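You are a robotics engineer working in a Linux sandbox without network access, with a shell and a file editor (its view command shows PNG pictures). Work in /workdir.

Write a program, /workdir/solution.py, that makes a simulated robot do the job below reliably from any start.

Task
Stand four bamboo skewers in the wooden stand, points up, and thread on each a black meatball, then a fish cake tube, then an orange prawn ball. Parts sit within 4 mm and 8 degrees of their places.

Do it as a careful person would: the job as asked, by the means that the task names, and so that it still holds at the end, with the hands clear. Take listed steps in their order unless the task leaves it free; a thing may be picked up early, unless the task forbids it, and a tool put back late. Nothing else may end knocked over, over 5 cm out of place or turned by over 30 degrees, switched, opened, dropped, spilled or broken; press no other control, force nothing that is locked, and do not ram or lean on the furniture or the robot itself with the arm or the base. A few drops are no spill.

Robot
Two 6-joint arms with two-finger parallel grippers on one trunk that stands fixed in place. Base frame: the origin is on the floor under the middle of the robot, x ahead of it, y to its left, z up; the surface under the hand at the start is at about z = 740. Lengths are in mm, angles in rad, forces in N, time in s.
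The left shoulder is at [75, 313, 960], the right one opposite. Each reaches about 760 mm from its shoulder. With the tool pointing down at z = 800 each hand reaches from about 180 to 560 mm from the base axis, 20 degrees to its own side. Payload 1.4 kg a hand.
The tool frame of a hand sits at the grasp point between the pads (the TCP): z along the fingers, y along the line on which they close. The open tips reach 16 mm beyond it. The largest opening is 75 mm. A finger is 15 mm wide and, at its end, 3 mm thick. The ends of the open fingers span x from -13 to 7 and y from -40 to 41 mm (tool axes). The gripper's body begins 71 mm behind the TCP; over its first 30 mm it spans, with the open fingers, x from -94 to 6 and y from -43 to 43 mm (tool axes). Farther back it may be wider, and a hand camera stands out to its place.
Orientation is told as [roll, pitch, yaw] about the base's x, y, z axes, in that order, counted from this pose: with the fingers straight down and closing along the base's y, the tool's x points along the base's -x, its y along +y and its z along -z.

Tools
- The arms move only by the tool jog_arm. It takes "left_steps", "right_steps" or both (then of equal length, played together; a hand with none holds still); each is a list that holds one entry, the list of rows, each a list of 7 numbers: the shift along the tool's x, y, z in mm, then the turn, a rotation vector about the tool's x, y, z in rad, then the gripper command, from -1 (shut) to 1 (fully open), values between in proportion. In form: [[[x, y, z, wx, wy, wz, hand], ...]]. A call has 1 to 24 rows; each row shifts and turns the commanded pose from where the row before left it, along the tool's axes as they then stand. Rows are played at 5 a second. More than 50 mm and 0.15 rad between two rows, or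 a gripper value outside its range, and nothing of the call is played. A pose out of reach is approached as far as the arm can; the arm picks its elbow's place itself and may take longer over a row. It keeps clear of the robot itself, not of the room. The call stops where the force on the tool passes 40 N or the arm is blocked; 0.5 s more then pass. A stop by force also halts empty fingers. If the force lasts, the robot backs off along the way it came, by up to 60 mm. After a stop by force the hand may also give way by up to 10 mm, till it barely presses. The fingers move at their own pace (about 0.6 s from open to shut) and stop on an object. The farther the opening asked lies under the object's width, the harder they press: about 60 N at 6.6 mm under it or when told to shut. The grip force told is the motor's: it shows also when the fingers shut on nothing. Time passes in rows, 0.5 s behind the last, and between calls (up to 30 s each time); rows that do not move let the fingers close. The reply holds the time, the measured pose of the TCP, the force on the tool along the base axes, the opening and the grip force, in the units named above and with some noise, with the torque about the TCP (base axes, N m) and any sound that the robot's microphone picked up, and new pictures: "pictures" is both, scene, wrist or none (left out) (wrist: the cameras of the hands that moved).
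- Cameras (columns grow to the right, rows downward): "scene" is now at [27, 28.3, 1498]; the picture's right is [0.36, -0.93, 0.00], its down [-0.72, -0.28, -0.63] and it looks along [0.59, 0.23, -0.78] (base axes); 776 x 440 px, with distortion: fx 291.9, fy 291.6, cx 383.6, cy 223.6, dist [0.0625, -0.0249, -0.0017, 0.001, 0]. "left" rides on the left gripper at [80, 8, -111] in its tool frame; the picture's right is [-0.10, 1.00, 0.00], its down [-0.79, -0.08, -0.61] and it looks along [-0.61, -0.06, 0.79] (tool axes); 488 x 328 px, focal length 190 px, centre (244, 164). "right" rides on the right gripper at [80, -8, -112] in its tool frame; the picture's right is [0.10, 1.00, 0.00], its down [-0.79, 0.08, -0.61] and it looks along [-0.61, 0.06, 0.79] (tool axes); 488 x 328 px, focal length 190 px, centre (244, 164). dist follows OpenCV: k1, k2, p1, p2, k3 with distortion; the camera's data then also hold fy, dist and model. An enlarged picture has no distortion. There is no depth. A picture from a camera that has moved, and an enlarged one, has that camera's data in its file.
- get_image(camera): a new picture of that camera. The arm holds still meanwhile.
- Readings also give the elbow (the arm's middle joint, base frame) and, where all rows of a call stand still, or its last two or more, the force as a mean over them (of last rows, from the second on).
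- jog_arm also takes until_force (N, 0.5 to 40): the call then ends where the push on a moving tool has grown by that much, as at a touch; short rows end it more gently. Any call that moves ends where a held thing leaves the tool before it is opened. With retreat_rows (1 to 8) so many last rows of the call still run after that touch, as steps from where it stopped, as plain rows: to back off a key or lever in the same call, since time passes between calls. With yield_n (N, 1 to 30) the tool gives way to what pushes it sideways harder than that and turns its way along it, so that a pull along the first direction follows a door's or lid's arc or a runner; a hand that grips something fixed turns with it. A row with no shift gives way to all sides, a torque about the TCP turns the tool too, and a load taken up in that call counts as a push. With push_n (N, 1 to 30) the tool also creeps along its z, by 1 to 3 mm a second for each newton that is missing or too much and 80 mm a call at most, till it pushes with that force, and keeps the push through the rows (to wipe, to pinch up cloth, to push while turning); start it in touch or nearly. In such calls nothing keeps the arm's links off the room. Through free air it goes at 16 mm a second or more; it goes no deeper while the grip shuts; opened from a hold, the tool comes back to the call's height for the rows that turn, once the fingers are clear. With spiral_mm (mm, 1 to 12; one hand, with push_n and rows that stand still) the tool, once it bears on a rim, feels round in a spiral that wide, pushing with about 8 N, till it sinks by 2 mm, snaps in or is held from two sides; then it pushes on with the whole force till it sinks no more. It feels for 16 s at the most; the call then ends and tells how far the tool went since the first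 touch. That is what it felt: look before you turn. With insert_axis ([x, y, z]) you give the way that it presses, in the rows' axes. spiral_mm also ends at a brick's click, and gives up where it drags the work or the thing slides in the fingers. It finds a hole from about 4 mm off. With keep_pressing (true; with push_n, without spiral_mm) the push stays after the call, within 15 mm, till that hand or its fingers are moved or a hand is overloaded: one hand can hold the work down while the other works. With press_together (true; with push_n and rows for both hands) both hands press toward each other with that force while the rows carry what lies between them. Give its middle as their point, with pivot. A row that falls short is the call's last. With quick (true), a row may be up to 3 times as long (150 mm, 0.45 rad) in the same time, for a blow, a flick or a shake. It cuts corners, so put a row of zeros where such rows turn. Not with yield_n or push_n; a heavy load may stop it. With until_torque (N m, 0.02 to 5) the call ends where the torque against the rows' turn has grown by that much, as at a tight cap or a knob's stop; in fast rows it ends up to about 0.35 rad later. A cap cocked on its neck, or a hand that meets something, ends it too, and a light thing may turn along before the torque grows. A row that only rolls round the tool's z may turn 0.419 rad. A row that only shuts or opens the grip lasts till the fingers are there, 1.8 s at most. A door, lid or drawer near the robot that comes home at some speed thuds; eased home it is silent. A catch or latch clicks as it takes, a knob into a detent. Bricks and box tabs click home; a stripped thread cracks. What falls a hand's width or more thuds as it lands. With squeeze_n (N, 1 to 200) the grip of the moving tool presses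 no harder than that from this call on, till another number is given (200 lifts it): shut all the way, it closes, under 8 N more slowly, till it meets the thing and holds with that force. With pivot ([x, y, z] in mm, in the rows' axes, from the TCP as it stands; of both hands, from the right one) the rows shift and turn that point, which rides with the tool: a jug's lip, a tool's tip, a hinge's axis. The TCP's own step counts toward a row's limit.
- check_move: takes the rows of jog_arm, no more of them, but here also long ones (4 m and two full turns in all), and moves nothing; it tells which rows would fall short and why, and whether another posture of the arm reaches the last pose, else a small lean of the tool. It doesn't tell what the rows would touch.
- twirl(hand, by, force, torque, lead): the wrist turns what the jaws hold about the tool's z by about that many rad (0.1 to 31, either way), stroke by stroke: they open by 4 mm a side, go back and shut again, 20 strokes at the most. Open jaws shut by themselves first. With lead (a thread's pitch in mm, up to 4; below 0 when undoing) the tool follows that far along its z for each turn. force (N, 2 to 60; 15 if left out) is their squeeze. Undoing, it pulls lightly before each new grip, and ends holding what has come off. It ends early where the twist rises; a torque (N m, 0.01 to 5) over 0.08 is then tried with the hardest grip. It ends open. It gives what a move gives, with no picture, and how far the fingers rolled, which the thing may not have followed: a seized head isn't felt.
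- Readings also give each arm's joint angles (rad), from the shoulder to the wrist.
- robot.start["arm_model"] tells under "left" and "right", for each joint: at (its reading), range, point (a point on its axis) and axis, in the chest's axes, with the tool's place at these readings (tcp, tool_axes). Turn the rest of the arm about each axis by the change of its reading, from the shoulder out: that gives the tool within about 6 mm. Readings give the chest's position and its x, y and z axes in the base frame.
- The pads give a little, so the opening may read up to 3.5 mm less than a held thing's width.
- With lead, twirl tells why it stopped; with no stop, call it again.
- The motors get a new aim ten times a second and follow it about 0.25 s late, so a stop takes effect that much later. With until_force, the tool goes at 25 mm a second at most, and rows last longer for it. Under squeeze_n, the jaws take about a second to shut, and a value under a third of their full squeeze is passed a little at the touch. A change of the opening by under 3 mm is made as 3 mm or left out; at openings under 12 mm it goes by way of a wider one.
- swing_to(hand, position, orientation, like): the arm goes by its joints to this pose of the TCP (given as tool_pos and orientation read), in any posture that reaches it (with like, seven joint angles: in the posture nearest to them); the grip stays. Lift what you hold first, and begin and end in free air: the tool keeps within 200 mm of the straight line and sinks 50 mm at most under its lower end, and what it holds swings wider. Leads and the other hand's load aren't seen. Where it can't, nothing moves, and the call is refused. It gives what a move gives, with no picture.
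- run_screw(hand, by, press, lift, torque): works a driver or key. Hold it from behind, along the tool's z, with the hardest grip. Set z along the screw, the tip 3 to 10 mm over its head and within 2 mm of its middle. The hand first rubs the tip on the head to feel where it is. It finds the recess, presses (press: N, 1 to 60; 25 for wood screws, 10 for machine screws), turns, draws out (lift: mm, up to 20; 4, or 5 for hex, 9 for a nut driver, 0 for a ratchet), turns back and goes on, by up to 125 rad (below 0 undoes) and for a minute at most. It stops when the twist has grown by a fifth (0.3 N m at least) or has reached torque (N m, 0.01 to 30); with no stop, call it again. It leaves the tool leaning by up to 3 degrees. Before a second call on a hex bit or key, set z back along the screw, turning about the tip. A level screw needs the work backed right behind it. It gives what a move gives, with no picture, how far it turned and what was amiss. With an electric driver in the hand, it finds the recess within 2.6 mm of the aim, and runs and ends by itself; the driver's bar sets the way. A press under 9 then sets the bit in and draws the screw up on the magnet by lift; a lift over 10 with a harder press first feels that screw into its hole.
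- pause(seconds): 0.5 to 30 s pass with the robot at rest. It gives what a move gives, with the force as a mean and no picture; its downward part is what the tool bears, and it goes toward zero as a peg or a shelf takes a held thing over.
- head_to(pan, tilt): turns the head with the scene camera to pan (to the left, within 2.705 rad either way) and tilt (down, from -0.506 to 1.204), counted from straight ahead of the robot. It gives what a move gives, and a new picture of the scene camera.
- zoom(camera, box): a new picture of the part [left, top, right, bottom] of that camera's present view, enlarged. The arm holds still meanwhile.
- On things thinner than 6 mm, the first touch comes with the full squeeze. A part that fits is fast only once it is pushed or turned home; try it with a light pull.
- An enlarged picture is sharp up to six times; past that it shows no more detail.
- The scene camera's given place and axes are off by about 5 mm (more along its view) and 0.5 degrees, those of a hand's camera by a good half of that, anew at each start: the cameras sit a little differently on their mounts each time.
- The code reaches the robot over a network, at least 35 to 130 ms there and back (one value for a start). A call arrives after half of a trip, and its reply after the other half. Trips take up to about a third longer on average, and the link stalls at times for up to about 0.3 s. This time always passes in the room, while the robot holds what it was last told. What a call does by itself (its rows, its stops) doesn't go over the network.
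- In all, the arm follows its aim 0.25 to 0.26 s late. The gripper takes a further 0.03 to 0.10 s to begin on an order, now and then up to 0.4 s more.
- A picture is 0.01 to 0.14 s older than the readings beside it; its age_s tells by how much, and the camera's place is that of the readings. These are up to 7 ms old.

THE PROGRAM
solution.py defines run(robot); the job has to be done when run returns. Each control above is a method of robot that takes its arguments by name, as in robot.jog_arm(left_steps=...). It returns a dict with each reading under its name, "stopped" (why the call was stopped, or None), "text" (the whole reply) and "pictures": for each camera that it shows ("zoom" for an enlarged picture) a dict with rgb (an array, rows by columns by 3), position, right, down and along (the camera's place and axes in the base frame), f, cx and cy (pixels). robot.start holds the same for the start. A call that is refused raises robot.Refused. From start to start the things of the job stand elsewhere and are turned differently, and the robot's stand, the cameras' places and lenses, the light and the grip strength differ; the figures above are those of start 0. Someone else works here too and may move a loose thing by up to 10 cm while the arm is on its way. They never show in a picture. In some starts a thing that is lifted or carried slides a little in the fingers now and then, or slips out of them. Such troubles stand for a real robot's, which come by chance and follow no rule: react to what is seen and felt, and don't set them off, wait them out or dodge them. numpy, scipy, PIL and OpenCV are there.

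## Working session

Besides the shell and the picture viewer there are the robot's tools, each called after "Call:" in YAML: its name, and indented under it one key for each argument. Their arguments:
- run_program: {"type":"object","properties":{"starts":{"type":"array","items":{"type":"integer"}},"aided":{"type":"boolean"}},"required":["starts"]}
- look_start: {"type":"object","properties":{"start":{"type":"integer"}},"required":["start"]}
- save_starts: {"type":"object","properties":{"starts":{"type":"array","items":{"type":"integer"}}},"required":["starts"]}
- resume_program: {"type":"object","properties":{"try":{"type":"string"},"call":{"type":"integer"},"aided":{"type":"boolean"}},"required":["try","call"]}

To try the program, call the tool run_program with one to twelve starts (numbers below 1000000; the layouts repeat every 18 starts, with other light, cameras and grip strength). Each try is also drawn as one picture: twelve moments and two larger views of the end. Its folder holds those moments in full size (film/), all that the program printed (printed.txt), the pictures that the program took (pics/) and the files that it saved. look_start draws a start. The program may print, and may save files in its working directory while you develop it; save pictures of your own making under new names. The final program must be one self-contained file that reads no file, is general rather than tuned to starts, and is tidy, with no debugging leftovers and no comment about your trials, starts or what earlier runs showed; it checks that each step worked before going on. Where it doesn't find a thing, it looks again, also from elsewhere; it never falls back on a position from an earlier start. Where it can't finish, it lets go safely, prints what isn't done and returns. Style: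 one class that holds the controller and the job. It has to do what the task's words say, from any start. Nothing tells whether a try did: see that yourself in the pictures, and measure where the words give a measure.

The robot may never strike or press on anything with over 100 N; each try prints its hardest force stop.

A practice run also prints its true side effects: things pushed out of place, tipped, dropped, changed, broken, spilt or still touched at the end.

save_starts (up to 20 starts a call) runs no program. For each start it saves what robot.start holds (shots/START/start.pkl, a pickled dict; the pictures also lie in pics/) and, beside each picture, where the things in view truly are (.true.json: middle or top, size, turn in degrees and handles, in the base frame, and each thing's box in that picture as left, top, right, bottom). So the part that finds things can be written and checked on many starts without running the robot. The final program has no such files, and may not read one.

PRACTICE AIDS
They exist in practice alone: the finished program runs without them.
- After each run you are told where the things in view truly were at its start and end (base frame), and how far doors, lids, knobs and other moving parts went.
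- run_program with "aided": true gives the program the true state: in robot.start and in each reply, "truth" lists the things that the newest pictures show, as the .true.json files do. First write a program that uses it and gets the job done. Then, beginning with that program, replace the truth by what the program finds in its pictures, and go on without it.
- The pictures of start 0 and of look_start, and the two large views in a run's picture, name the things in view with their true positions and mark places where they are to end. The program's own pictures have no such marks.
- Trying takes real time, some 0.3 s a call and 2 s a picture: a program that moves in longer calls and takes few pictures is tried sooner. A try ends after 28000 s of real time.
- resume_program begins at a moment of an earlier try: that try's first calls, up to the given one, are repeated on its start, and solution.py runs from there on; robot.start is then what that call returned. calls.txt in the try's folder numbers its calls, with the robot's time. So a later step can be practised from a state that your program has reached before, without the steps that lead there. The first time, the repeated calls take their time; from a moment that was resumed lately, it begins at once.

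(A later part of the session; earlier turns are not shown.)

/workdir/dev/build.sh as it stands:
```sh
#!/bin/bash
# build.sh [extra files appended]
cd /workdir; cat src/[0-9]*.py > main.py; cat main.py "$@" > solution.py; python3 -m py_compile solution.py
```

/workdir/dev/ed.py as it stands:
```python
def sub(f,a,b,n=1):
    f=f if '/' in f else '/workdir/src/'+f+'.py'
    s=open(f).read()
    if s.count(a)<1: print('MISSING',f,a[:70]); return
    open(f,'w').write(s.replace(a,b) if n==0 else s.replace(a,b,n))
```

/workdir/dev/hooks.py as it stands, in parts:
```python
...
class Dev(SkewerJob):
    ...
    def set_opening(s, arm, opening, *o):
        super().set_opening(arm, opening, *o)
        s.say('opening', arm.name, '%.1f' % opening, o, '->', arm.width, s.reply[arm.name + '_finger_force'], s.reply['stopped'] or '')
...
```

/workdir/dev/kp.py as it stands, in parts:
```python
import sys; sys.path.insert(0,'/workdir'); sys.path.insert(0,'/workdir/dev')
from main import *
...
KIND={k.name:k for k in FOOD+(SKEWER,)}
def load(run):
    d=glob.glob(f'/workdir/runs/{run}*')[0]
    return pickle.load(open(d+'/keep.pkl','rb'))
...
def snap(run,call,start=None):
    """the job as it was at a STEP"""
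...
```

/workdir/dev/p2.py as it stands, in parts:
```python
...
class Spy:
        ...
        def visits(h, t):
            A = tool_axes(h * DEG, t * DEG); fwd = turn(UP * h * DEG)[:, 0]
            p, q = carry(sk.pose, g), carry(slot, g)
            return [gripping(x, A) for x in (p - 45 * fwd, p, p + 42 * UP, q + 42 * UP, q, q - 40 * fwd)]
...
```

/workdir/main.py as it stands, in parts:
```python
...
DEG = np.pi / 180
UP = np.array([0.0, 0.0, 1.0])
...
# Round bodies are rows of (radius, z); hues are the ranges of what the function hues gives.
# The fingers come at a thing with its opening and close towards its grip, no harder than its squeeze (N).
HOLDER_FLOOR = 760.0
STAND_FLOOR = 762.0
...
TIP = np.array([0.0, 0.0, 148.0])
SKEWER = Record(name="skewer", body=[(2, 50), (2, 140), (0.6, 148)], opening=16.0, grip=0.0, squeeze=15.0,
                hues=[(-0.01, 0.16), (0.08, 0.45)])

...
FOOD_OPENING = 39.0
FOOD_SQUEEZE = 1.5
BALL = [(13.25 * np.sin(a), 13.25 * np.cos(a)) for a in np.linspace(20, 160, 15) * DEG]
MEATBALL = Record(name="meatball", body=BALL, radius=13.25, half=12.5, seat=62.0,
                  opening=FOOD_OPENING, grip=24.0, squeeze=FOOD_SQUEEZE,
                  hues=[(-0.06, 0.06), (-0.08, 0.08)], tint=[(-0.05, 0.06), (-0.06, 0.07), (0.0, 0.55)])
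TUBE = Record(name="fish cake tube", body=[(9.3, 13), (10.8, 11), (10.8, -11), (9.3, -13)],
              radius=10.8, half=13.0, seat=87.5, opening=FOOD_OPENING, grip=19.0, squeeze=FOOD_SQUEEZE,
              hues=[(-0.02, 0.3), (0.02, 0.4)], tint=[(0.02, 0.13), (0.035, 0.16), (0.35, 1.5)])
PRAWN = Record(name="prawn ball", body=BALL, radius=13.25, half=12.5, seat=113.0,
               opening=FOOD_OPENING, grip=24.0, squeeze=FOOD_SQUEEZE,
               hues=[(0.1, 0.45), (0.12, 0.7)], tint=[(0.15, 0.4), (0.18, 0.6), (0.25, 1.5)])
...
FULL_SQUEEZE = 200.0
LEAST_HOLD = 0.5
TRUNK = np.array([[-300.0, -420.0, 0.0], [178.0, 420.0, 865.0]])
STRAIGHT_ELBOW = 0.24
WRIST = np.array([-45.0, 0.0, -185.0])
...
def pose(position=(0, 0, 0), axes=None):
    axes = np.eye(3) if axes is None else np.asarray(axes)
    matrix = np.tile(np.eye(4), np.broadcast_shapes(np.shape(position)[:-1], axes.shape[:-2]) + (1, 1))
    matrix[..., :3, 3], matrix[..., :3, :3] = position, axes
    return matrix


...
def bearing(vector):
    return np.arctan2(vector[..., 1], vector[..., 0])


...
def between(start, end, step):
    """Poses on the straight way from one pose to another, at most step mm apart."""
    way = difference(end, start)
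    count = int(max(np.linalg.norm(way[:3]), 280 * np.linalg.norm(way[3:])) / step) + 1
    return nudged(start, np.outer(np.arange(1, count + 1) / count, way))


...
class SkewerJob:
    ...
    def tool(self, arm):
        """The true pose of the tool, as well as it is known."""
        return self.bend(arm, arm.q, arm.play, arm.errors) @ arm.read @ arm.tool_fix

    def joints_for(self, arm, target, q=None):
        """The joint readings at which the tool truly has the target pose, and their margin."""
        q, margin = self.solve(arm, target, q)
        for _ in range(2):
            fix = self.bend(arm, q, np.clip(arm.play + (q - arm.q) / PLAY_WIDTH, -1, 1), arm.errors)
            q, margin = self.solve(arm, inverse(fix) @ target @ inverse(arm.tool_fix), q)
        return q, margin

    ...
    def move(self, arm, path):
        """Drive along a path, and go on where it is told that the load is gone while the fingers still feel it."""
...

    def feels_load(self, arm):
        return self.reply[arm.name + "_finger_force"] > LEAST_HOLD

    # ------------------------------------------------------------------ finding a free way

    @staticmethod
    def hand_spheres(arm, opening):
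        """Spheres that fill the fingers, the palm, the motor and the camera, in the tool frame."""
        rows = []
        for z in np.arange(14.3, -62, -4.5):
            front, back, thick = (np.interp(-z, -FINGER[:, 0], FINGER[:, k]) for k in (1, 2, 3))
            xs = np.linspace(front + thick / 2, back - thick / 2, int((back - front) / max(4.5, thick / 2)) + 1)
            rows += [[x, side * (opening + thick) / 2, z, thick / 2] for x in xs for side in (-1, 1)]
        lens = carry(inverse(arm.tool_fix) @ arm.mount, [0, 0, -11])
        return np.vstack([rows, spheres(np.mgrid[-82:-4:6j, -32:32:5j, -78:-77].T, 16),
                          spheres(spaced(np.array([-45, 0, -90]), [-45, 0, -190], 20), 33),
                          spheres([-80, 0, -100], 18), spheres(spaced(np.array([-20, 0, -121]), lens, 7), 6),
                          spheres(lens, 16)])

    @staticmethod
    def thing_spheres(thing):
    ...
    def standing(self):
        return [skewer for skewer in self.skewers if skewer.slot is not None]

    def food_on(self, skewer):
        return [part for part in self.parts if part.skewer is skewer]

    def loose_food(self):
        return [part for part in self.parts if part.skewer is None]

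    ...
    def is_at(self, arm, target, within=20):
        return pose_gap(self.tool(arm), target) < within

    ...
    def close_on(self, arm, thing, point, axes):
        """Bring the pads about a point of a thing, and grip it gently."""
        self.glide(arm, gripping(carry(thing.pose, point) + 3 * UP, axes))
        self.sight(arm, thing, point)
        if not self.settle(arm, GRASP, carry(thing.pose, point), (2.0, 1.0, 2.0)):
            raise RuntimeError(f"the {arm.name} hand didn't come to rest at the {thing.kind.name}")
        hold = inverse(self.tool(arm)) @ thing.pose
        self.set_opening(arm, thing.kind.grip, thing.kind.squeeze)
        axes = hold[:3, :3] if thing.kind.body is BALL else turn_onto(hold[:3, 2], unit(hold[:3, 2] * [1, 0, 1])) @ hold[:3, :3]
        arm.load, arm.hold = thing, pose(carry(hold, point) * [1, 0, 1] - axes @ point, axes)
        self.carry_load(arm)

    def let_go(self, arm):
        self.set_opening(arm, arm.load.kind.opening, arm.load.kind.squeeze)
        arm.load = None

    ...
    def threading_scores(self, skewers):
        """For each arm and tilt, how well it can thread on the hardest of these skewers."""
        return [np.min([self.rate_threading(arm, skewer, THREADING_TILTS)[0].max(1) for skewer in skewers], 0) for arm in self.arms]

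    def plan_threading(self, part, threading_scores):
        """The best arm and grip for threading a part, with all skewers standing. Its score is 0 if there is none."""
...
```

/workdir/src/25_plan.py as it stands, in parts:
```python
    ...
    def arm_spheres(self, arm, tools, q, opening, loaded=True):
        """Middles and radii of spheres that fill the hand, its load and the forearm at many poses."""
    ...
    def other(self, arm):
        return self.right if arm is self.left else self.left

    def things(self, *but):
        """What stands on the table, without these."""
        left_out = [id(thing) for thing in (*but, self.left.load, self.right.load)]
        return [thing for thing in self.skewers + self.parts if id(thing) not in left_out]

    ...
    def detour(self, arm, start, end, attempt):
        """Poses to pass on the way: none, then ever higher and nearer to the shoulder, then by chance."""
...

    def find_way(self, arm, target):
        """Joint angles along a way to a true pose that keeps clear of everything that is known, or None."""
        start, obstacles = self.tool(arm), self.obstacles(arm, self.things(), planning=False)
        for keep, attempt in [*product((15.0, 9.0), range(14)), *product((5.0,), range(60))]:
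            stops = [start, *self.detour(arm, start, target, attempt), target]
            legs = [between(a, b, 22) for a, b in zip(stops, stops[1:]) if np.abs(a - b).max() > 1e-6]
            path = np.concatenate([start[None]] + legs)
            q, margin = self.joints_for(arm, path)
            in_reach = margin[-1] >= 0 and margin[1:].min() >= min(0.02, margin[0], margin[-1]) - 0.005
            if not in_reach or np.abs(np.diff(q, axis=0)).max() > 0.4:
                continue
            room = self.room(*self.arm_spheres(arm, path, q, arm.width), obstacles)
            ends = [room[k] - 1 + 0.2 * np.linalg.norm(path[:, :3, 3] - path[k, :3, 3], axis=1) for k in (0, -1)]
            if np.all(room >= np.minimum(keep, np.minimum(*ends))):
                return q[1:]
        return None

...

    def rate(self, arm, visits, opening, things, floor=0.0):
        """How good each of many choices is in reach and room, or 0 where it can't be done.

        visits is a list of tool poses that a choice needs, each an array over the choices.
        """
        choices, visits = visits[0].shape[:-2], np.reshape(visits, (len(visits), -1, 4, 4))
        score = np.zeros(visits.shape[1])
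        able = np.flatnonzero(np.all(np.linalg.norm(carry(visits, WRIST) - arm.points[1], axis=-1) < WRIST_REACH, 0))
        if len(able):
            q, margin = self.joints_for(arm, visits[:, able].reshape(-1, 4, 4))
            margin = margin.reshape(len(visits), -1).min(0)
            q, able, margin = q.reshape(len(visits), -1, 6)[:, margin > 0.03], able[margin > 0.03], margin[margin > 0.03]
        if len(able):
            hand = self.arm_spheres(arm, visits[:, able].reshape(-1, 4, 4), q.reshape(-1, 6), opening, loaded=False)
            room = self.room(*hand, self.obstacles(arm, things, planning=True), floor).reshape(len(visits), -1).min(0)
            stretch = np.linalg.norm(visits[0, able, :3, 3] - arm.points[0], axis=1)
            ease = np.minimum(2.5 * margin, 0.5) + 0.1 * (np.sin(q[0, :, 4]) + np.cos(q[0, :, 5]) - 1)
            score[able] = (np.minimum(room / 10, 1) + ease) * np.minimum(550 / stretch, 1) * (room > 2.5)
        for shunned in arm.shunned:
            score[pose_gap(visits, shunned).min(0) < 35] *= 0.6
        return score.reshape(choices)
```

```bash
cd /workdir; cat > /tmp/e.py <<'EOF'
import sys; sys.path.insert(0,'/workdir/dev')
from ed import sub
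sub('00_head','''# The fingers come at a thing with its opening and close towards its grip, no harder than its squeeze (N).
''','''# The fingers come at a thing with its opening, and hold a piece of food at the width of its grip.
''')
sub('00_head','opening=16.0, grip=0.0, squeeze=15.0,\n                hues','opening=16.0,\n                hues')
sub('00_head','FOOD_SQUEEZE = 1.5\n','')
sub('00_head','seat=62.0,\n                  opening=FOOD_OPENING, grip=24.0, squeeze=FOOD_SQUEEZE,','seat=62.0, opening=FOOD_OPENING, grip=24.5,')
sub('00_head','grip=19.0, squeeze=FOOD_SQUEEZE,','grip=20.0,')
sub('00_head','seat=113.0,\n               opening=FOOD_OPENING, grip=24.0, squeeze=FOOD_SQUEEZE,','seat=113.0, opening=FOOD_OPENING, grip=25.8,')
sub('01_const','LEAST_HOLD = 0.5\n','SKEWER_SQUEEZE = 15.0\nLEAST_STROKE = 3.0\nLEAST_HOLD = 0.4\n')
sub('20_arm','''    def feels_load(self, arm):
        return self.reply[arm.name + "_finger_force"] > LEAST_HOLD
''','''    def feels_load(self, arm):
        return self.reply[arm.name + "_finger_force"] > LEAST_HOLD

    def grip(self, arm, kind):
        """Close the fingers on a thing of this kind. Returns whether they feel it.

        Soft food is taken with the gripper's least stroke from just outside it. That stroke is made
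        in full when less is asked, so the fingers end beyond their aim and press no further.
        """
        if kind is SKEWER:
            self.set_opening(arm, 0.0, SKEWER_SQUEEZE)
            return self.feels_load(arm) and arm.width > 1.0
        for narrower in (0.0, 0.5, 1.0):
            self.set_opening(arm, kind.grip + LEAST_STROKE - narrower)
            self.set_opening(arm, arm.width - 0.7 * LEAST_STROKE)
            if self.feels_load(arm):
                return True
            self.set_opening(arm, kind.opening)
        return False
''')
sub('60_handle','''        self.set_opening(arm, thing.kind.grip, thing.kind.squeeze)
''','''        if not self.grip(arm, thing.kind):
            self.set_opening(arm, thing.kind.opening)
            raise RuntimeError(f"the {arm.name} fingers don't feel the {thing.kind.name}")
''')
sub('60_handle','self.set_opening(arm, arm.load.kind.opening, arm.load.kind.squeeze)','self.set_opening(arm, arm.load.kind.opening)')
sub('25_plan',open('/workdir/src/25_plan.py').read().split('    def find_way')[1].split('    def rate')[0],'''(self, arm, target, keep):
        """Joint angles along a way to a true pose that keeps so many mm from all that is known, or None."""
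        start, obstacles = self.tool(arm), self.obstacles(arm, self.things(), planning=False)
        for attempt in range(30):
            stops = [start, *self.detour(arm, start, target, attempt), target]
            for step in (28.0, 7.0):
                legs = [between(a, b, step) for a, b in zip(stops, stops[1:]) if np.abs(a - b).max() > 1e-6]
                path = np.concatenate([start[None]] + legs)
                q, margin = self.joints_for(arm, path)
                in_reach = margin[-1] >= 0 and margin[1:].min() >= min(0.02, margin[0], margin[-1]) - 0.005
                if not in_reach or np.abs(np.diff(q, axis=0)).max() > 0.02 * step:
                    break
                room = self.room(*self.arm_spheres(arm, path, q, arm.width), obstacles)
                ends = [room[k] - 1 + 0.2 * np.linalg.norm(path[:, :3, 3] - path[k, :3, 3], axis=1) for k in (0, -1)]
                if np.any(room < np.minimum(keep, np.minimum(*ends))):
                    break
            else:
                rows = np.cumsum(1 / np.clip(room / 9, 1, 4)).astype(int)
                return q[np.r_[False, np.diff(rows[:-1]) > 0, True]]
        return None

    def travel(self, arm, target):
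        """Move to a true pose by a free way, slowly where it is narrow. An idle arm that is in the way moves aside."""
        if self.is_at(arm, target, 2):
            return
        arm.aim, way, other = target, self.find_way(arm, target, CLEARANCES[0]), self.other(arm)
        if way is None and arm is self.busy and not self.is_at(other, other.aside):
            self.travel(other, other.aside)
        for keep in CLEARANCES:
            way = self.find_way(arm, target, keep) if way is None else way
        if way is None:
            raise RuntimeError(f"the {arm.name} arm finds no free way to {np.round(target[:3, 3])}")
        self.move(arm, way)

''')
sub('01_const','STRAIGHT_ELBOW','CLEARANCES = (16.0, 10.0, 6.0)\nSTRAIGHT_ELBOW')
EOF
python3 /tmp/e.py; dev/build.sh dev/hooks.py; grep -n "RAISE\|TEXT\|STEP" runs/018_start6/log.txt | tail -32; grep -n "plan(" runs/018_start6/log.txt
```

```text
256: 219.8 c170  STEP
297: 247.7 c199  STEP
325: 272.4 c217  STEP
364: 292.7 c235  STEP
379: 305.0 c243    TEXT stopped in row 1 (left hand): the held thing left the tool; the commanded pose is now the measured one
384: 307.2 c245  STEP
426: 332.3 c266  STEP
441: 344.9 c274    TEXT stopped in row 1 (left hand): the held thing left the tool; the commanded pose is now the measured one
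446: 347.2 c276  STEP
489: 373.2 c298  STEP
508: 387.4 c308  STEP
555: 417.2 c334  STEP
575: 433.9 c345  STEP
614: 453.7 c363  STEP
630: 467.9 c372    TEXT stopped in row 1 (left hand): the held thing left the tool; the commanded pose is now the measured one
636: 470.2 c374  STEP
676: 491.8 c393  STEP
694: 505.4 c403    TEXT stopped in row 1 (left hand): the held thing left the tool; the commanded pose is now the measured one
698: 507.6 c405  STEP
739: 530.3 c425  STEP
759: 547.6 c436  STEP
801: 572.8 c457  STEP
820: 586.5 c467  STEP
859: 605.8 c485  STEP
864: 611.4 c486    RAISE the left arm was stopped (None)
891: 653.8 c506     RAISE the left arm was stopped (None)
924: 721.1 c536  STEP
959: 812.3 c565  STEP
967: 837.5 c569   RAISE the meatball is no longer where it was seen
1004: 911.2 c599  STEP
1006: 911.2 c599   RAISE no further skewer is within reach
1041: 999.5 c628  STEP
298: 247.7 c199  fetch_food plan(left meatball[534.1 389.  762.2] 1.68) skewer[477.2 131.8 761.9]
365: 292.7 c235  fetch_food plan(left meatball[418.5 326.6 762.2] 1.70) skewer[477.9  81.7 762. ]
427: 332.3 c266  fetch_food plan(left meatball[417.5 271.4 762.2] 1.70) skewer[477.3  31.7 761.6]
490: 373.2 c298  fetch_food plan(left meatball[338.9 242.7 752.5] 1.70) skewer[475.9 -18.9 761.6]
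556: 417.2 c334  fetch_food plan(left fish cake tube[550.5 289.6 762.7] 1.71) skewer[476.7 131.5 761.9]
615: 453.7 c363  fetch_food plan(left fish cake tube[690.4 284.5 762.7] 1.42) skewer[477.4  81.3 761.9]
677: 491.8 c393  fetch_food plan(left fish cake tube[684.4 116.3 762.7] 1.37) skewer[477.4  31.5 761.6]
740: 530.3 c425  fetch_food plan(left fish cake tube[699.7  34.1 762.7] 1.01) skewer[476.6 -18.6 761.5]
802: 572.8 c457  fetch_food plan(left prawn ball[347.6  66.4 752.5] 1.71) skewer[477.  131.3 761.8]
860: 605.8 c485  fetch_food plan(left prawn ball[ 398.3 -145.   762.2] 1.63) skewer[477.5  81.1 761.9]
960: 812.3 c565  fetch_food plan(left meatball[503.8 112.9 762.2] 0.42) None
```

```bash
cd /workdir; sed -n 859,925p runs/018_start6/log.txt | cut -c1-230; cat > /tmp/t.py <<'EOF'
exec(open('/workdir/dev/kp.py').read())
j=snap('018_start6',485)
for t in j.parts+j.skewers: t.kind=KIND[t.kind.name]
sk=sorted(j.standing(), key=lambda skewer: (len(j.food_on(skewer)), skewer.slot))[0]
ts=j.threading_scores([sk]);print(ts)
for p in j.loose_food():
    for k in (0,1):
        t=[x*(i==k) for i,x in enumerate(ts)]
        pl=j.plan_threading(p,t);print(p.pose[:3,3],k,pl.score, pl.score and bearing(-np.cross(UP,pl.axes[:,1]))/DEG)
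EOF
python3 /tmp/t.py
```

```text
 605.8 c485  STEP
 605.8 c485  fetch_food plan(left prawn ball[ 398.3 -145.   762.2] 1.63) skewer[477.5  81.1 761.9]
 605.8 c485   watch right
 605.8 c485   travel left P[ 393.7 -125.4  814.3] z[ 0.13 -0.56 -0.82]
 611.4 c486    drive left 14 dq [ 474  543 -303 -201 -282 -400] err [-38.4 -55.1 -18.7 -55.3  78.2 -23.2] [44.15  3.88 40.57] F [0.2, 7.8, 7.3] w 39.9 2.7 
 611.4 c486    RAISE the left arm was stopped (None)
 611.4 c486  recover
 611.4 c486  survey
 611.4 c486   travel left P[ 250.  470. 1000.] z[ 0.  0. -1.]
 618.9 c488    drive left 29 dq [-1508  -690   305  1077   220   226] err [ 133.9  149.2 -187.2  133.   124.4   64. ] [24.35 -3.58 10.28] F [-4.6, -4.0, -2.5] w 39.5 0.1 
 618.9 c488   travel right P[ 250. -470. 1000.] z[ 0.  0. -1.]
 624.1 c489    drive right 21 dq [-976  451 -586  835  459  317] err [  4.1  -8.6  23.3 -14.   -1.6   5. ] [-0.83  2.53 -3.44] F [-3.3, 1.1, -2.9] w 74.9 0.0 
 624.1 c489   find_fixtures
 624.1 c496   fit#197 prawn ball share 1.00 moved [ 0.67 -3.85  0.24] [0. 0. 0.] est-true [-0.4  0.1  0.2] tilt 0.0/2.0
 624.1 c496   fit#198 fish cake tube share 0.93 moved [ 0.28 -3.55  0.04] [0. 0. 0.] est-true [-0.8  0.4  0.5] tilt 0.0/2.0
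 624.1 c496   fit#199 meatball share 0.89 moved [ 0.49 -1.69  0.18] [0. 0. 0.] est-true [0.4 0.3 0.2] tilt 0.0/2.0
 624.1 c496   fit#200 skewer share 0.83 moved [ 0.07  0.15 -0.04] [ 1.74 -0.37  0.02] est-true [-1.5 -0.1 -0.1] tilt 1.8/2.0
 624.1 c496   fit#201 fish cake tube share 0.40 moved [ 0.98 -1.48  0.39] [0. 0. 0.] est-true [-0.7  6.1  0.9] tilt 0.0/4.0
 624.1 c496   fit#202 meatball share 0.53 moved [ 1.3  -3.65  0.48] [0. 0. 0.] est-true [-0.5 -0.1  0.5] tilt 0.0/4.0
 624.1 c496   fit#203 skewer share 0.49 moved [-0.22  0.55  0.03] [ 3.58  1.12 -0.08] est-true [-0.5  0.5 -0.1] tilt 3.8/4.0
 624.1 c496   fit#204 fish cake tube share 0.38 moved [-0.42  3.   -0.13] [0. 0. 0.] est-true [ 3.1 -3.9  0.4] tilt 0.0/4.0
 624.1 c496   fit#205 meatball share 0.71 moved [-1.07  4.39 -0.42] [0. 0. 0.] est-true [ 0.5  0.5 -0.4] tilt 0.0/4.0
 624.1 c496   fit#206 skewer share 0.52 moved [ 0.18 -0.38 -0.11] [-3.62 -1.43 -0.06] est-true [-0.1  0.4 -0.3] tilt 3.9/4.0
 624.1 c496   fit#207 fish cake tube share 0.88 moved [-0.16 -2.27  0.27] [0. 0. 0.] est-true [-0.2 -0.5  0.8] tilt 0.0/1.0
 624.1 c496   fit#208 meatball share 0.92 moved [-0.09  0.13 -0.04] [0. 0. 0.] est-true [-0.2 -0.1 -0. ] tilt 0.0/0.0
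 624.1 c496   fit#209 skewer share 0.92 moved [-0.04  0.27  0.01] [ 0.24  0.32 -0.03] est-true [-0.7  0.7  0. ] tilt 0.4/0.0
 624.1 c498   found prawn ball[ 460.7 -165.3  762.2] [0. 0. 1.] est-true [-0.4 -0.   0.2] tilt 0.0/0.0
 624.1 c500   found prawn ball[ 345.8 -189.6  752.5] [0. 0. 1.] est-true [-0.2 -0.   0.5] tilt 0.0/0.0
 624.1 c501   found prawn ball[ 397.9 -144.9  762.2] [0. 0. 1.] est-true [-0.4 -0.   0.2] tilt 0.0/0.0
 624.1 c505   watch left
 624.1 c505    travel left P[314.8 227.1 985. ] z[ 0.41 -0.58 -0.71]
 653.8 c506     drive left 21 dq [ 574 -638  775 -754 -756 -640] err [-570.1  641.6 -777.1  757.1  766.2  643.4] [-44.27 242.79  25.72] F [-3.5, -1.4, -1.5] w 39.5 0.1 
 653.8 c506     RAISE the left arm was stopped (None)
 653.8 c506  recover
 653.8 c506  survey
 653.8 c506   travel left P[ 250.  470. 1000.] z[ 0.  0. -1.]
 655.5 c507    drive left 3 dq [-137 -152  189 -135 -137  -69] err [ -2.    6.3 -15.    7.7   4.7  -1.2] [0.46 2.14 2.02] F [3.5, 2.4, 2.0] w 39.5 0.0 
 655.5 c507   find_fixtures
 655.5 c512   fit#210 prawn ball share 1.00 moved [ 0.68 -3.85  0.25] [0. 0. 0.] est-true [-0.4  0.1  0.2] tilt 0.0/2.0
 655.5 c512   fit#211 fish cake tube share 0.93 moved [ 0.32 -3.57  0.06] [0. 0. 0.] est-true [-0.8  0.4  0.6] tilt 0.0/2.0
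 655.5 c512   fit#212 meatball share 0.84 moved [ 0.42 -1.62  0.14] [0. 0. 0.] est-true [0.3 0.3 0.1] tilt 0.0/2.0
 655.5 c512   fit#213 skewer share 0.83 moved [ 0.08  0.11 -0.05] [ 1.72 -0.45  0.02] est-true [-1.6 -0.2 -0.1] tilt 1.8/2.0
 655.5 c512   fit#214 prawn ball share 0.36 moved [0.24 4.92 0.24] [0. 0. 0.] est-true [-46.7 -11.2   0.2] tilt 0.0/2.0
 655.5 c512   fit#215 fish cake tube share 0.37 moved [ 1.   -0.7   0.38] [0. 0. 0.] est-true [-0.7  6.8  0.9] tilt 0.0/4.0
 655.5 c512   fit#216 meatball share 0.53 moved [ 1.44 -3.62  0.55] [0. 0. 0.] est-true [-0.3 -0.1  0.6] tilt 0.0/4.0
 655.5 c512   fit#217 skewer share 0.48 moved [-0.21  0.69  0.02] [ 3.64  1.01 -0.1 ] est-true [-0.7  0.5 -0.1] tilt 3.8/4.0
 655.5 c512   fit#218 fish cake tube share 0.40 moved [-0.46  2.93 -0.13] [0. 0. 0.] est-true [ 3.1 -4.   0.4] tilt 0.0/4.0
 655.5 c512   fit#219 meatball share 0.79 moved [-0.84  4.35 -0.32] [0. 0. 0.] est-true [ 0.7  0.5 -0.3] tilt 0.0/4.0
 655.5 c512   fit#220 skewer share 0.91 moved [ 0.03 -0.41 -0.02] [-3.78 -0.33 -0.06] est-true [ 1.1  0.6 -0.2] tilt 3.8/4.0
 655.5 c512   fit#221 fish cake tube share 0.86 moved [-0.14 -2.24  0.25] [0. 0. 0.] est-true [-0.2 -0.5  0.8] tilt 0.0/1.0
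 655.5 c512   fit#222 meatball share 0.92 moved [-0.19  0.22 -0.1 ] [0. 0. 0.] est-true [-0.3 -0.1 -0.1] tilt 0.0/0.0
 655.5 c512   fit#223 skewer share 0.90 moved [-0.05  0.27  0.01] [ 0.25  0.36 -0.03] est-true [-0.7  0.7  0. ] tilt 0.4/0.0
 655.5 c514   found prawn ball[ 460.8 -165.3  762.2] [0. 0. 1.] est-true [-0.4  0.   0.2] tilt 0.0/0.0
 655.5 c516   found prawn ball[ 345.8 -189.6  752.5] [0. 0. 1.] est-true [-0.2 -0.   0.5] tilt 0.0/0.0
 655.5 c516   found prawn ball[ 397.9 -144.9  762.2] [0. 0. 1.] est-true [-0.4 -0.   0.2] tilt 0.0/0.0
 655.5 c522   watch left
 655.5 c522    travel left P[314.8 227.  985. ] z[ 0.41 -0.58 -0.71]
 691.3 c523     drive left 21 dq [ 709 -496  603 -630 -634 -573] err [-9.8 -8.6 -9.5 13.1 -4.9 -9.4] [-0.05  2.    4.42] F [1.2, 2.0, 1.6] w 39.5 0.1 
 692.3 c524    opening left 75.0 () -> 74.9 0.1 
 693.1 c525    look#224 left True [ 0.36 -0.13  0.  ] [ 0.05 -0.02 -0.07]
 693.1 c528   watch right
 693.1 c528    travel right P[ 314.8 -207.1  985. ] z[ 0.41  0.58 -0.71]
 719.4 c529     drive right 21 dq [ 790 -498  596 -697 -574 -498] err [  4.9   8.2  11.6 -17.9   6.9   5.1] [ 1.05  0.55 -4.75] F [0.9, -0.4, 1.9] w 74.9 0.0 
 720.2 c530    opening right 75.0 () -> 74.9 0.1 
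 721.1 c531    look#225 right True [-0.1   0.01 -0.06] [ 0.11 -0.08 -0.03]
 721.1 c536  STEP
 721.1 c536  recover
[array([1.59, 1.59, 1.59, 1.59, 1.59, 1.59, 1.59, 1.59, 1.59, 1.58]), array([0.  , 0.  , 0.  , 0.  , 1.26, 1.54, 1.54, 1.54, 1.55, 1.56])]
[ 460.82 -165.23  762.2 ] 0 1.503128469397559 -49.26018532030795
[ 460.82 -165.23  762.2 ] 1 1.594147856284099 18.589437736101345
[ 345.81 -189.58  752.5 ] 0 1.501248491401537 -95.73323339064136
[ 345.81 -189.58  752.5 ] 1 1.5939168844529918 33.130319857528235
[ 398.33 -144.96  762.2 ] 0 1.6296035249320682 -76.7599492206802
[ 398.33 -144.96  762.2 ] 1 1.594147984176802 24.62594259990561
```

```bash
cd /workdir; ls runs/018_start6; sed -n '486,490p;506,508p' runs/018_start6/calls.txt | cut -c1-600; grep -n "fit#.*skewer\|thread " runs/018_start6/log.txt | sed -n 25,80p | cut -c1-170
```

```text
calls.txt
film
film.png
keep.pkl
log.txt
pics
printed.txt
snaps.pkl
solution.py
486 611.4 s jog_arm
487 616.8 s jog_arm
488 618.9 s jog_arm
489 624.1 s jog_arm
490 624.2 s zoom
506 653.8 s jog_arm
507 655.5 s jog_arm
508 655.6 s zoom
241: 208.8 c161   fit#55 skewer share 0.88 moved [ 0.15  0.06 -0.47] [-0.3   0.29 -0.  ] est-true [ 0.3  0.6 -0.5] tilt 0.6/0.0
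246: 211.7 c164    fit#57 skewer share 0.94 moved [ 0.19  0.3  -0.34] [-0.31  0.66  0.  ] est-true [ 1.3  1.3 -0.9] tilt 1.3/0.0
255: 219.8 c170   fit#58 skewer share 0.92 moved [ 1.51  1.   -0.53] [ 0.27 -0.72 -1.56] est-true [ 2.2  1.1 -1. ] tilt 0.9/0.0
264: 226.0 c175   fit#60 skewer share 0.86 moved [-1.55 -1.16  1.07] [ 0.17 -0.49  5.81] est-true [ 0.1 -0.  -0.6] tilt 0.6/1.0
268: 229.1 c179   fit#62 skewer share 0.92 moved [-0.02  0.09  0.38] [0.09 0.03 2.37] est-true [ 0.6  0.  -0.3] tilt 0.2/0.0
272: 231.6 c183   fit#64 skewer share 0.89 moved [-0.07  0.07 -0.07] [0.02 0.05 0.89] est-true [-0.1  0.6 -0. ] tilt 0.2/0.0
284: 240.4 c192   fit#66 skewer share 0.93 moved [ 0.72  0.57 -0.35] [ 0.47 -0.73  0.09] est-true [ 0.1 -0.  -0.8] tilt 0.7/1.0
296: 247.7 c199   fit#68 skewer share 0.93 moved [-0.3  -0.45 -0.4 ] [-0.08  0.07 -0.24] est-true [-0.2 -0.3 -0.4] tilt 0.1/0.0
326: 272.4 c217  thread left skewer[477.2 131.8 761.9]
335: 278.9 c222    fit#77 skewer share 0.99 moved [-0.03  0.   -0.04] [ 0.1  -0.06  0.02] est-true [-0.1 -0.1 -0. ] tilt 0.1/0.0
346: 282.3 c227    fit#80 skewer share 1.00 moved [ 0.07  0.   -0.  ] [ 0.03 -0.47  0.02] est-true [ 0.5 -0.1 -0. ] tilt 0.5/0.0
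361: 292.7 c235   fit#82 skewer share 0.76 moved [-0.48 -0.04 -0.13] [ 0.02  0.12 -0.11] est-true [-0.3 -0.1 -0.1] tilt 0.1/0.0
385: 307.2 c245  thread left skewer[477.9  81.7 762. ]
394: 314.1 c250    fit#91 skewer share 0.99 moved [ 0.24  0.08 -0.23] [ 0.22  0.3  -0.05] est-true [-0.4 -0.2 -0.2] tilt 0.4/0.0
408: 321.7 c258    fit#94 skewer share 1.00 moved [0.23 0.   0.  ] [-0.28 -0.89  0.04] est-true [ 0.1  0.4 -0. ] tilt 0.9/1.0
423: 332.3 c266   fit#96 skewer share 0.73 moved [ 0.55 -0.3  -0.11] [-0.02  0.03 -0.03] est-true [ 0.6 -0.3 -0.1] tilt 0.0/0.0
447: 347.2 c276  thread left skewer[477.3  31.7 761.6]
456: 354.1 c281    fit#105 skewer share 1.00 moved [ 0.15  0.04 -0.18] [-0.03  0.43 -0.01] est-true [-0.3  0.1 -0.2] tilt 0.4/0.0
471: 362.8 c290    fit#108 skewer share 1.00 moved [ 0.07 -0.06 -0.  ] [-0.47  0.31  0.02] est-true [ 0.5 -0.4 -0. ] tilt 0.6/1.0
486: 373.2 c298   fit#110 skewer share 0.73 moved [ 0.87 -0.1  -0.38] [-0.06  0.02 -0.09] est-true [ 0.9 -0.  -0.4] tilt 0.1/0.0
509: 387.4 c308  thread left skewer[475.9 -18.9 761.6]
518: 394.3 c313    fit#119 skewer share 1.00 moved [ 0.08 -0.11 -0.33] [0.24 0.07 0.01] est-true [ 0.2 -0.4 -0.3] tilt 0.3/0.0
536: 406.2 c325    fit#122 skewer share 1.00 moved [ 0.22 -0.13  0.  ] [-0.56 -1.22  0.03] est-true [ 0.6 -0.4 -0. ] tilt 1.3/2.0
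552: 417.2 c334   fit#124 skewer share 0.73 moved [ 0.47 -0.19 -0.47] [ 0.02 -0.07 -0.13] est-true [ 0.4 -0.2 -0.5] tilt 0.1/0.0
576: 433.9 c345  thread left skewer[476.7 131.5 761.9]
585: 440.0 c350    fit#133 skewer share 0.99 moved [-0.04  0.05 -0.2 ] [0.16 0.08 0.02] est-true [ 0.1 -0.2 -0.2] tilt 0.2/0.0
596: 443.5 c355    fit#136 skewer share 1.00 moved [-0.01  0.01  0.  ] [0.07 0.06 0.01] est-true [ 0.1 -0.1 -0. ] tilt 0.1/0.0
611: 453.7 c363   fit#138 skewer share 0.80 moved [-0.24 -0.23 -0.21] [-0.02  0.01 -0.19] est-true [-0.2 -0.2 -0.2] tilt 0.0/0.0
637: 470.2 c374  thread left skewer[477.4  81.3 761.9]
646: 476.9 c379    fit#148 skewer share 0.99 moved [ 0.26 -0.02 -0.26] [0.17 0.27 0.02] est-true [ 0.6 -0.2 -0.3] tilt 0.3/0.0
658: 481.6 c385    fit#151 skewer share 1.00 moved [ 0.14 -0.01  0.  ] [ 0.04 -0.11  0.01] est-true [-0.  -0.1  0. ] tilt 0.1/1.0
673: 491.8 c393   fit#153 skewer share 0.78 moved [ 0.63 -0.51 -0.11] [-0.02  0.26 -0.11] est-true [-0.  -0.5 -0.1] tilt 0.3/0.0
699: 507.6 c405  thread left skewer[477.4  31.5 761.6]
708: 513.7 c410    fit#162 skewer share 0.98 moved [ 0.18 -0.02 -0.25] [-0.    0.31 -0.01] est-true [ 0.6 -0.  -0.2] tilt 0.3/0.0
721: 520.1 c417    fit#165 skewer share 1.00 moved [ 0.03  0.04 -0.  ] [-0.03  0.2  -0.  ] est-true [ 0.3  0.1 -0. ] tilt 0.2/0.0
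736: 530.3 c425   fit#167 skewer share 0.75 moved [ 0.08  0.12 -0.21] [-0.08  0.2  -0.08] est-true [-0.7  0.2 -0.2] tilt 0.2/0.0
760: 547.6 c436  thread left skewer[476.6 -18.6 761.5]
769: 555.3 c441    fit#176 skewer share 1.00 moved [ 0.09  0.08 -0.18] [ 0.1  -0.29 -0.  ] est-true [-0.3 -0.  -0.2] tilt 0.3/0.0
782: 561.4 c448    fit#179 skewer share 0.99 moved [0.18 0.02 0.  ] [-0.03 -1.01  0.03] est-true [-0.1  0.1 -0. ] tilt 1.0/1.0
798: 572.8 c457   fit#181 skewer share 0.78 moved [ 0.19  0.07 -0.44] [ 0.2  -0.08 -0.17] est-true [ 0.1 -0.2 -0.4] tilt 0.2/0.0
821: 586.5 c467  thread left skewer[477.  131.3 761.8]
830: 592.4 c472    fit#190 skewer share 1.00 moved [ 0.03  0.04 -0.43] [0.23 0.2  0.01] est-true [ 0.3 -0.3 -0.4] tilt 0.3/0.0
841: 595.8 c477    fit#193 skewer share 0.99 moved [ 0.07  0.01 -0.  ] [ 0.07 -0.49  0.01] est-true [ 0.4 -0.1 -0. ] tilt 0.5/1.0
856: 605.8 c485   fit#195 skewer share 0.69 moved [ 0.47 -0.41 -0.52] [ 0.1   0.04 -0.25] est-true [ 0.5 -0.5 -0.5] tilt 0.1/0.0
875: 624.1 c496   fit#200 skewer share 0.83 moved [ 0.07  0.15 -0.04] [ 1.74 -0.37  0.02] est-true [-1.5 -0.1 -0.1] tilt 1.8/2.0
878: 624.1 c496   fit#203 skewer share 0.49 moved [-0.22  0.55  0.03] [ 3.58  1.12 -0.08] est-true [-0.5  0.5 -0.1] tilt 3.8/4.0
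881: 624.1 c496   fit#206 skewer share 0.52 moved [ 0.18 -0.38 -0.11] [-3.62 -1.43 -0.06] est-true [-0.1  0.4 -0.3] tilt 3.9/4.0
884: 624.1 c496   fit#209 skewer share 0.92 moved [-0.04  0.27  0.01] [ 0.24  0.32 -0.03] est-true [-0.7  0.7  0. ] tilt 0.4/0.0
900: 655.5 c512   fit#213 skewer share 0.83 moved [ 0.08  0.11 -0.05] [ 1.72 -0.45  0.02] est-true [-1.6 -0.2 -0.1] tilt 1.8/2.0
904: 655.5 c512   fit#217 skewer share 0.48 moved [-0.21  0.69  0.02] [ 3.64  1.01 -0.1 ] est-true [-0.7  0.5 -0.1] tilt 3.8/4.0
907: 655.5 c512   fit#220 skewer share 0.91 moved [ 0.03 -0.41 -0.02] [-3.78 -0.33 -0.06] est-true [ 1.1  0.6 -0.2] tilt 3.8/4.0
910: 655.5 c512   fit#223 skewer share 0.90 moved [-0.05  0.27  0.01] [ 0.25  0.36 -0.03] est-true [-0.7  0.7  0. ] tilt 0.4/0.0
935: 751.6 c543   fit#229 skewer share 0.86 moved [ 0.07  0.17 -0.04] [ 1.75 -0.38 -0.03] est-true [-1.5 -0.2 -0.1] tilt 1.8/2.0
938: 751.6 c543   fit#232 skewer share 0.46 moved [-0.15  0.56  0.1 ] [ 3.59  1.05 -0.03] est-true [-0.5  0.5 -0.1] tilt 3.7/4.0
941: 751.6 c543   fit#235 skewer share 0.51 moved [ 0.16 -0.38 -0.09] [-3.64 -1.23 -0.05] est-true [ 0.1  0.4 -0.3] tilt 3.8/4.0
944: 751.6 c543   fit#238 skewer share 0.92 moved [-0.05  0.23  0.01] [ 0.24  0.33 -0.02] est-true [-0.7  0.7  0. ] tilt 0.4/0.0
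```

```bash
cd /workdir; cat > /tmp/e.py <<'EOF'
import sys; sys.path.insert(0,'/workdir/dev')
from ed import sub
sub('25_plan','''            stretch = np.linalg.norm(visits[0, able, :3, 3] - arm.points[0], axis=1)
''','''            out = visits[0, able, :3, 3] - arm.points[0]
            handy = np.minimum(550 / np.linalg.norm(out, axis=1), 1) * np.minimum(1 + 45 * DEG + arm.side * bearing(out), 1)
''')
sub('25_plan','* np.minimum(550 / stretch, 1) * (room > 2.5)','* handy * (room > 2.5)')
EOF
python3 /tmp/e.py
cat > solution.py <<'EOF'
def run(robot):
    def show(r): print(r['right_tool_pos'], r['right_orientation'], r['stopped'], [l for l in r['text'].splitlines() if not l.startswith(('left_','right_','clock','chest','head'))])
    show(robot.jog_arm(right_steps=[[[0,0,-20,0,0,0,1]]*2]))
    show(robot.jog_arm(right_steps=[[[-30,0,0,0,0,0,1]]*18]))
    show(robot.jog_arm(right_steps=[[[0,0,0,0,0,0,1]]*2]))
    show(robot.jog_arm(right_steps=[[[30,0,0,0,0,0,1]]*10]))
    show(robot.jog_arm(right_steps=[[[0,0,0,0,0,0,1]]*2]))
EOF
```

```text
(no output)
```

Call:
run_program:
  starts: [0]
  aided: true

```text
start 0: the program ran to its end; ended at 6 s after 5 calls; force stops 0; side effects: none; picture: runs/024_start0/film.png
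truly, at the start (base frame, mm): bamboo skewer middle [662.0, -70.0, 834.0], turned -90.0 degrees; pierced meatball middle [543.0, 436.0, 762.0], turned -56.0 degrees; fish cake tube middle [655.0, 237.0, 763.0], turned -42.0 degrees; pierced prawn ball middle [369.0, -72.0, 752.0], turned -72.0 degrees; bamboo skewer middle [662.0, -110.0, 834.0], turned -90.0 degrees; pierced meatball middle [445.0, 402.0, 762.0], turned -11.0 degrees; fish cake tube middle [554.0, 374.0, 763.0], turned -69.0 degrees; pierced prawn ball middle [363.0, -125.0, 752.0], turned 166.0 degrees; bamboo skewer middle [662.0, -150.0, 834.0], turned -90.0 degrees; pierced meatball middle [308.0, 303.0, 752.0], turned -160.0 degrees; fish cake tube middle [628.0, 182.0, 763.0], turned 49.0 degrees; pierced prawn ball middle [375.0, 99.0, 752.0], turned -7.0 degrees; bamboo skewer middle [662.0, -190.0, 834.0], turned -90.0 degrees; pierced meatball middle [513.0, 306.0, 762.0], turned -142.0 degrees; fish cake tube middle [612.0, 448.0, 763.0], turned 129.0 degrees; pierced prawn ball middle [379.0, -19.0, 752.0], turned -126.0 degrees
truly, at the end (base frame, mm): bamboo skewer middle [662.0, -70.0, 834.0], turned -90.0 degrees; pierced meatball middle [543.0, 436.0, 762.0], turned -56.0 degrees; fish cake tube middle [655.0, 237.0, 763.0], turned -42.0 degrees; pierced prawn ball middle [369.0, -72.0, 752.0], turned -72.0 degrees; bamboo skewer middle [662.0, -110.0, 834.0], turned -90.0 degrees; pierced meatball middle [445.0, 402.0, 762.0], turned -11.0 degrees; fish cake tube middle [554.0, 374.0, 763.0], turned -69.0 degrees; pierced prawn ball middle [363.0, -125.0, 752.0], turned 166.0 degrees; bamboo skewer middle [662.0, -150.0, 834.0], turned -90.0 degrees; pierced meatball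 middle [308.0, 303.0, 752.0], turned -160.0 degrees; fish cake tube middle [628.0, 182.0, 763.0], turned 49.0 degrees; pierced prawn ball middle [375.0, 99.0, 752.0], turned -7.0 degrees; bamboo skewer middle [662.0, -190.0, 834.0], turned -90.0 degrees; pierced meatball middle [513.0, 306.0, 762.0], turned -142.0 degrees; fish cake tube middle [612.0, 448.0, 763.0], turned 129.0 degrees; pierced prawn ball middle [379.0, -19.0, 752.0], turned -126.0 degrees
[266.7, -59.4, 1021.2] [0.003, -0.012, 0.004] None ["right joints allow a turn about the tool's z of: [1.222, -0.524]"]
[284.3, -57.8, 1019.3] [0.005, -0.016, 0.0] None ['right hand out of reach, approached as far as the arm can: row 1 (row 1: joint 4 at its end (1 is at the shoulder); short by 11.0 mm and 0.0 rad)', "right joints allow a turn about the tool's z of: [1.222, -0.175]"]
[284.4, -57.8, 1019.3] [0.005, -0.016, 0.0] None ["right joints allow a turn about the tool's z of: [1.222, -0.175]"]
[-8.3, -58.3, 1016.6] [0.009, -0.006, 0.007] None ["right hand out of reach, approached as far as the arm can: row 10 (row 10: the arm would meet the robot's body; short by 5.0 mm and 0.0 rad)", "right joints allow a turn about the tool's z of: [0.349, 0.0]"]
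[-8.4, -58.4, 1016.6] [0.008, -0.005, 0.005] None ["right joints allow a turn about the tool's z of: [0.349, 0.0]"]
```

```bash
cd /workdir; cat > solution.py <<'EOF'
def run(robot):
    def show(r): print(r['clock'], r['right_tool_pos'], r['right_orientation'], r['stopped'], [l for l in r['text'].splitlines() if not l.startswith(('left_','right_','clock','chest','head','right joints'))]); return r
    def sync(r): return show(robot.swing_to(hand='right', position=r['right_tool_pos'], orientation=r['right_orientation'], like=r['right_joint angles']))
    r=show(robot.jog_arm(right_steps=[[[0,0,-20,0,0,0,1]]*2]))
    r=show(robot.jog_arm(right_steps=[[[-30,0,0,0,0,0,1]]*18]))
    r=sync(r)
    r=show(robot.jog_arm(right_steps=[[[0,0,20,0,0,0,0]]*5]))
    r=show(robot.jog_arm(right_steps=[[[-20,0,0,0,0,0,0]]*10]))
    r=sync(r)
    r=sync(r)
    r=show(robot.jog_arm(right_steps=[[[0,0,0,0,0,0,0]]*2]))
    r=show(robot.jog_arm(right_steps=[[[0,0,-20,0,0,0,0]]*2]))
    r=show(robot.jog_arm(right_steps=[[[-30,0,0,0,0,0,0]]*10]))
    r=sync(r)
    r=show(robot.jog_arm(right_steps=[[[30,0,0,0,0,0,0]]*20]))
    r=sync(r)
EOF
```

```text
(no output)
```

Call:
run_program:
  starts: [0]
  aided: true

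```text
start 0: the program crashed; ended at 16 s after 13 calls; force stops 0; side effects: none; picture: runs/025_start0/film.png
truly, at the start (base frame, mm): bamboo skewer middle [662.0, -70.0, 834.0], turned -90.0 degrees; pierced meatball middle [543.0, 436.0, 762.0], turned -56.0 degrees; fish cake tube middle [655.0, 237.0, 763.0], turned -42.0 degrees; pierced prawn ball middle [369.0, -72.0, 752.0], turned -72.0 degrees; bamboo skewer middle [662.0, -110.0, 834.0], turned -90.0 degrees; pierced meatball middle [445.0, 402.0, 762.0], turned -11.0 degrees; fish cake tube middle [554.0, 374.0, 763.0], turned -69.0 degrees; pierced prawn ball middle [363.0, -125.0, 752.0], turned 166.0 degrees; bamboo skewer middle [662.0, -150.0, 834.0], turned -90.0 degrees; pierced meatball middle [308.0, 303.0, 752.0], turned -160.0 degrees; fish cake tube middle [628.0, 182.0, 763.0], turned 49.0 degrees; pierced prawn ball middle [375.0, 99.0, 752.0], turned -7.0 degrees; bamboo skewer middle [662.0, -190.0, 834.0], turned -90.0 degrees; pierced meatball middle [513.0, 306.0, 762.0], turned -142.0 degrees; fish cake tube middle [612.0, 448.0, 763.0], turned 129.0 degrees; pierced prawn ball middle [379.0, -19.0, 752.0], turned -126.0 degrees
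truly, at the end (base frame, mm): bamboo skewer middle [662.0, -70.0, 834.0], turned -90.0 degrees; pierced meatball middle [543.0, 436.0, 762.0], turned -56.0 degrees; fish cake tube middle [655.0, 237.0, 763.0], turned -42.0 degrees; pierced prawn ball middle [369.0, -72.0, 752.0], turned -72.0 degrees; bamboo skewer middle [662.0, -110.0, 834.0], turned -90.0 degrees; pierced meatball middle [445.0, 402.0, 762.0], turned -11.0 degrees; fish cake tube middle [554.0, 374.0, 763.0], turned -69.0 degrees; pierced prawn ball middle [363.0, -125.0, 752.0], turned 166.0 degrees; bamboo skewer middle [662.0, -150.0, 834.0], turned -90.0 degrees; pierced meatball middle [308.0, 303.0, 752.0], turned -160.0 degrees; fish cake tube middle [628.0, 182.0, 763.0], turned 49.0 degrees; pierced prawn ball middle [375.0, 99.0, 752.0], turned -7.0 degrees; bamboo skewer middle [662.0, -190.0, 834.0], turned -90.0 degrees; pierced meatball middle [513.0, 306.0, 762.0], turned -142.0 degrees; fish cake tube middle [612.0, 448.0, 763.0], turned 129.0 degrees; pierced prawn ball middle [379.0, -19.0, 752.0], turned -126.0 degrees
1.0 [266.7, -59.4, 1021.2] [0.003, -0.012, 0.004] None []
1.8 [284.3, -57.8, 1019.3] [0.005, -0.016, 0.0] None ['right hand out of reach, approached as far as the arm can: row 1 (row 1: joint 4 at its end (1 is at the shoulder); short by 11.0 mm and 0.0 rad)']
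2.6 [284.1, -57.4, 1019.4] [0.007, -0.017, 0.002] None []
4.2 [284.8, -56.0, 922.3] [0.009, -0.021, 0.0] None []
6.6 [445.9, -58.2, 923.1] [0.007, -0.031, -0.002] None ['right hand out of reach, approached as far as the arm can: row 9 (row 9: joint 4 at its end (1 is at the shoulder); short by 22.0 mm and 0.0 rad)']
7.4 [445.2, -58.1, 919.9] [0.003, -0.026, -0.002] None []
8.2 [445.2, -57.8, 919.9] [0.003, -0.028, -0.002] None []
9.2 [445.2, -57.8, 920.0] [0.003, -0.028, -0.002] None []
10.0 [444.0, -58.5, 920.7] [0.0, -0.023, -0.002] None ['right hand out of reach, approached as far as the arm can: row 1 (row 1: joint 4 at its end (1 is at the shoulder); short by 16.0 mm and 0.0 rad)']
10.8 [445.8, -58.2, 921.8] [0.005, -0.031, -0.003] None ['right hand out of reach, approached as far as the arm can: row 1 (row 1: joint 4 at its end (1 is at the shoulder); short by 27.0 mm and 0.0 rad)']
11.6 [445.3, -58.2, 919.4] [0.003, -0.028, -0.002] None []
15.4 [-12.2, -57.1, 909.9] [0.011, -0.026, 0.002] None ["right hand out of reach, approached as far as the arm can: row 16 (row 16: the arm would meet the robot's body; short by 24.0 mm and 0.0 rad)"]
Traceback (most recent call last):
  File "solution.py", line 16, in run
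    r=sync(r)
  File "solution.py", line 3, in sync
    def sync(r): return show(robot.swing_to(hand='right', position=r['right_tool_pos'], orientation=r['right_orientation'], like=r['right_joint angles']))
                             ~~~~~~~~~~~~~~^^^^^^^^^^^^^^^^^^^^^^^^^^^^^^^^^^^^^^^^^^^^^^^^^^^^^^^^^^^^^^^^^^^^^^^^^^^^^^^^^^^^^^^^^^^^^^^^^^^^^^^^^^^^^^
Refused: it found no way there; nothing moved
```

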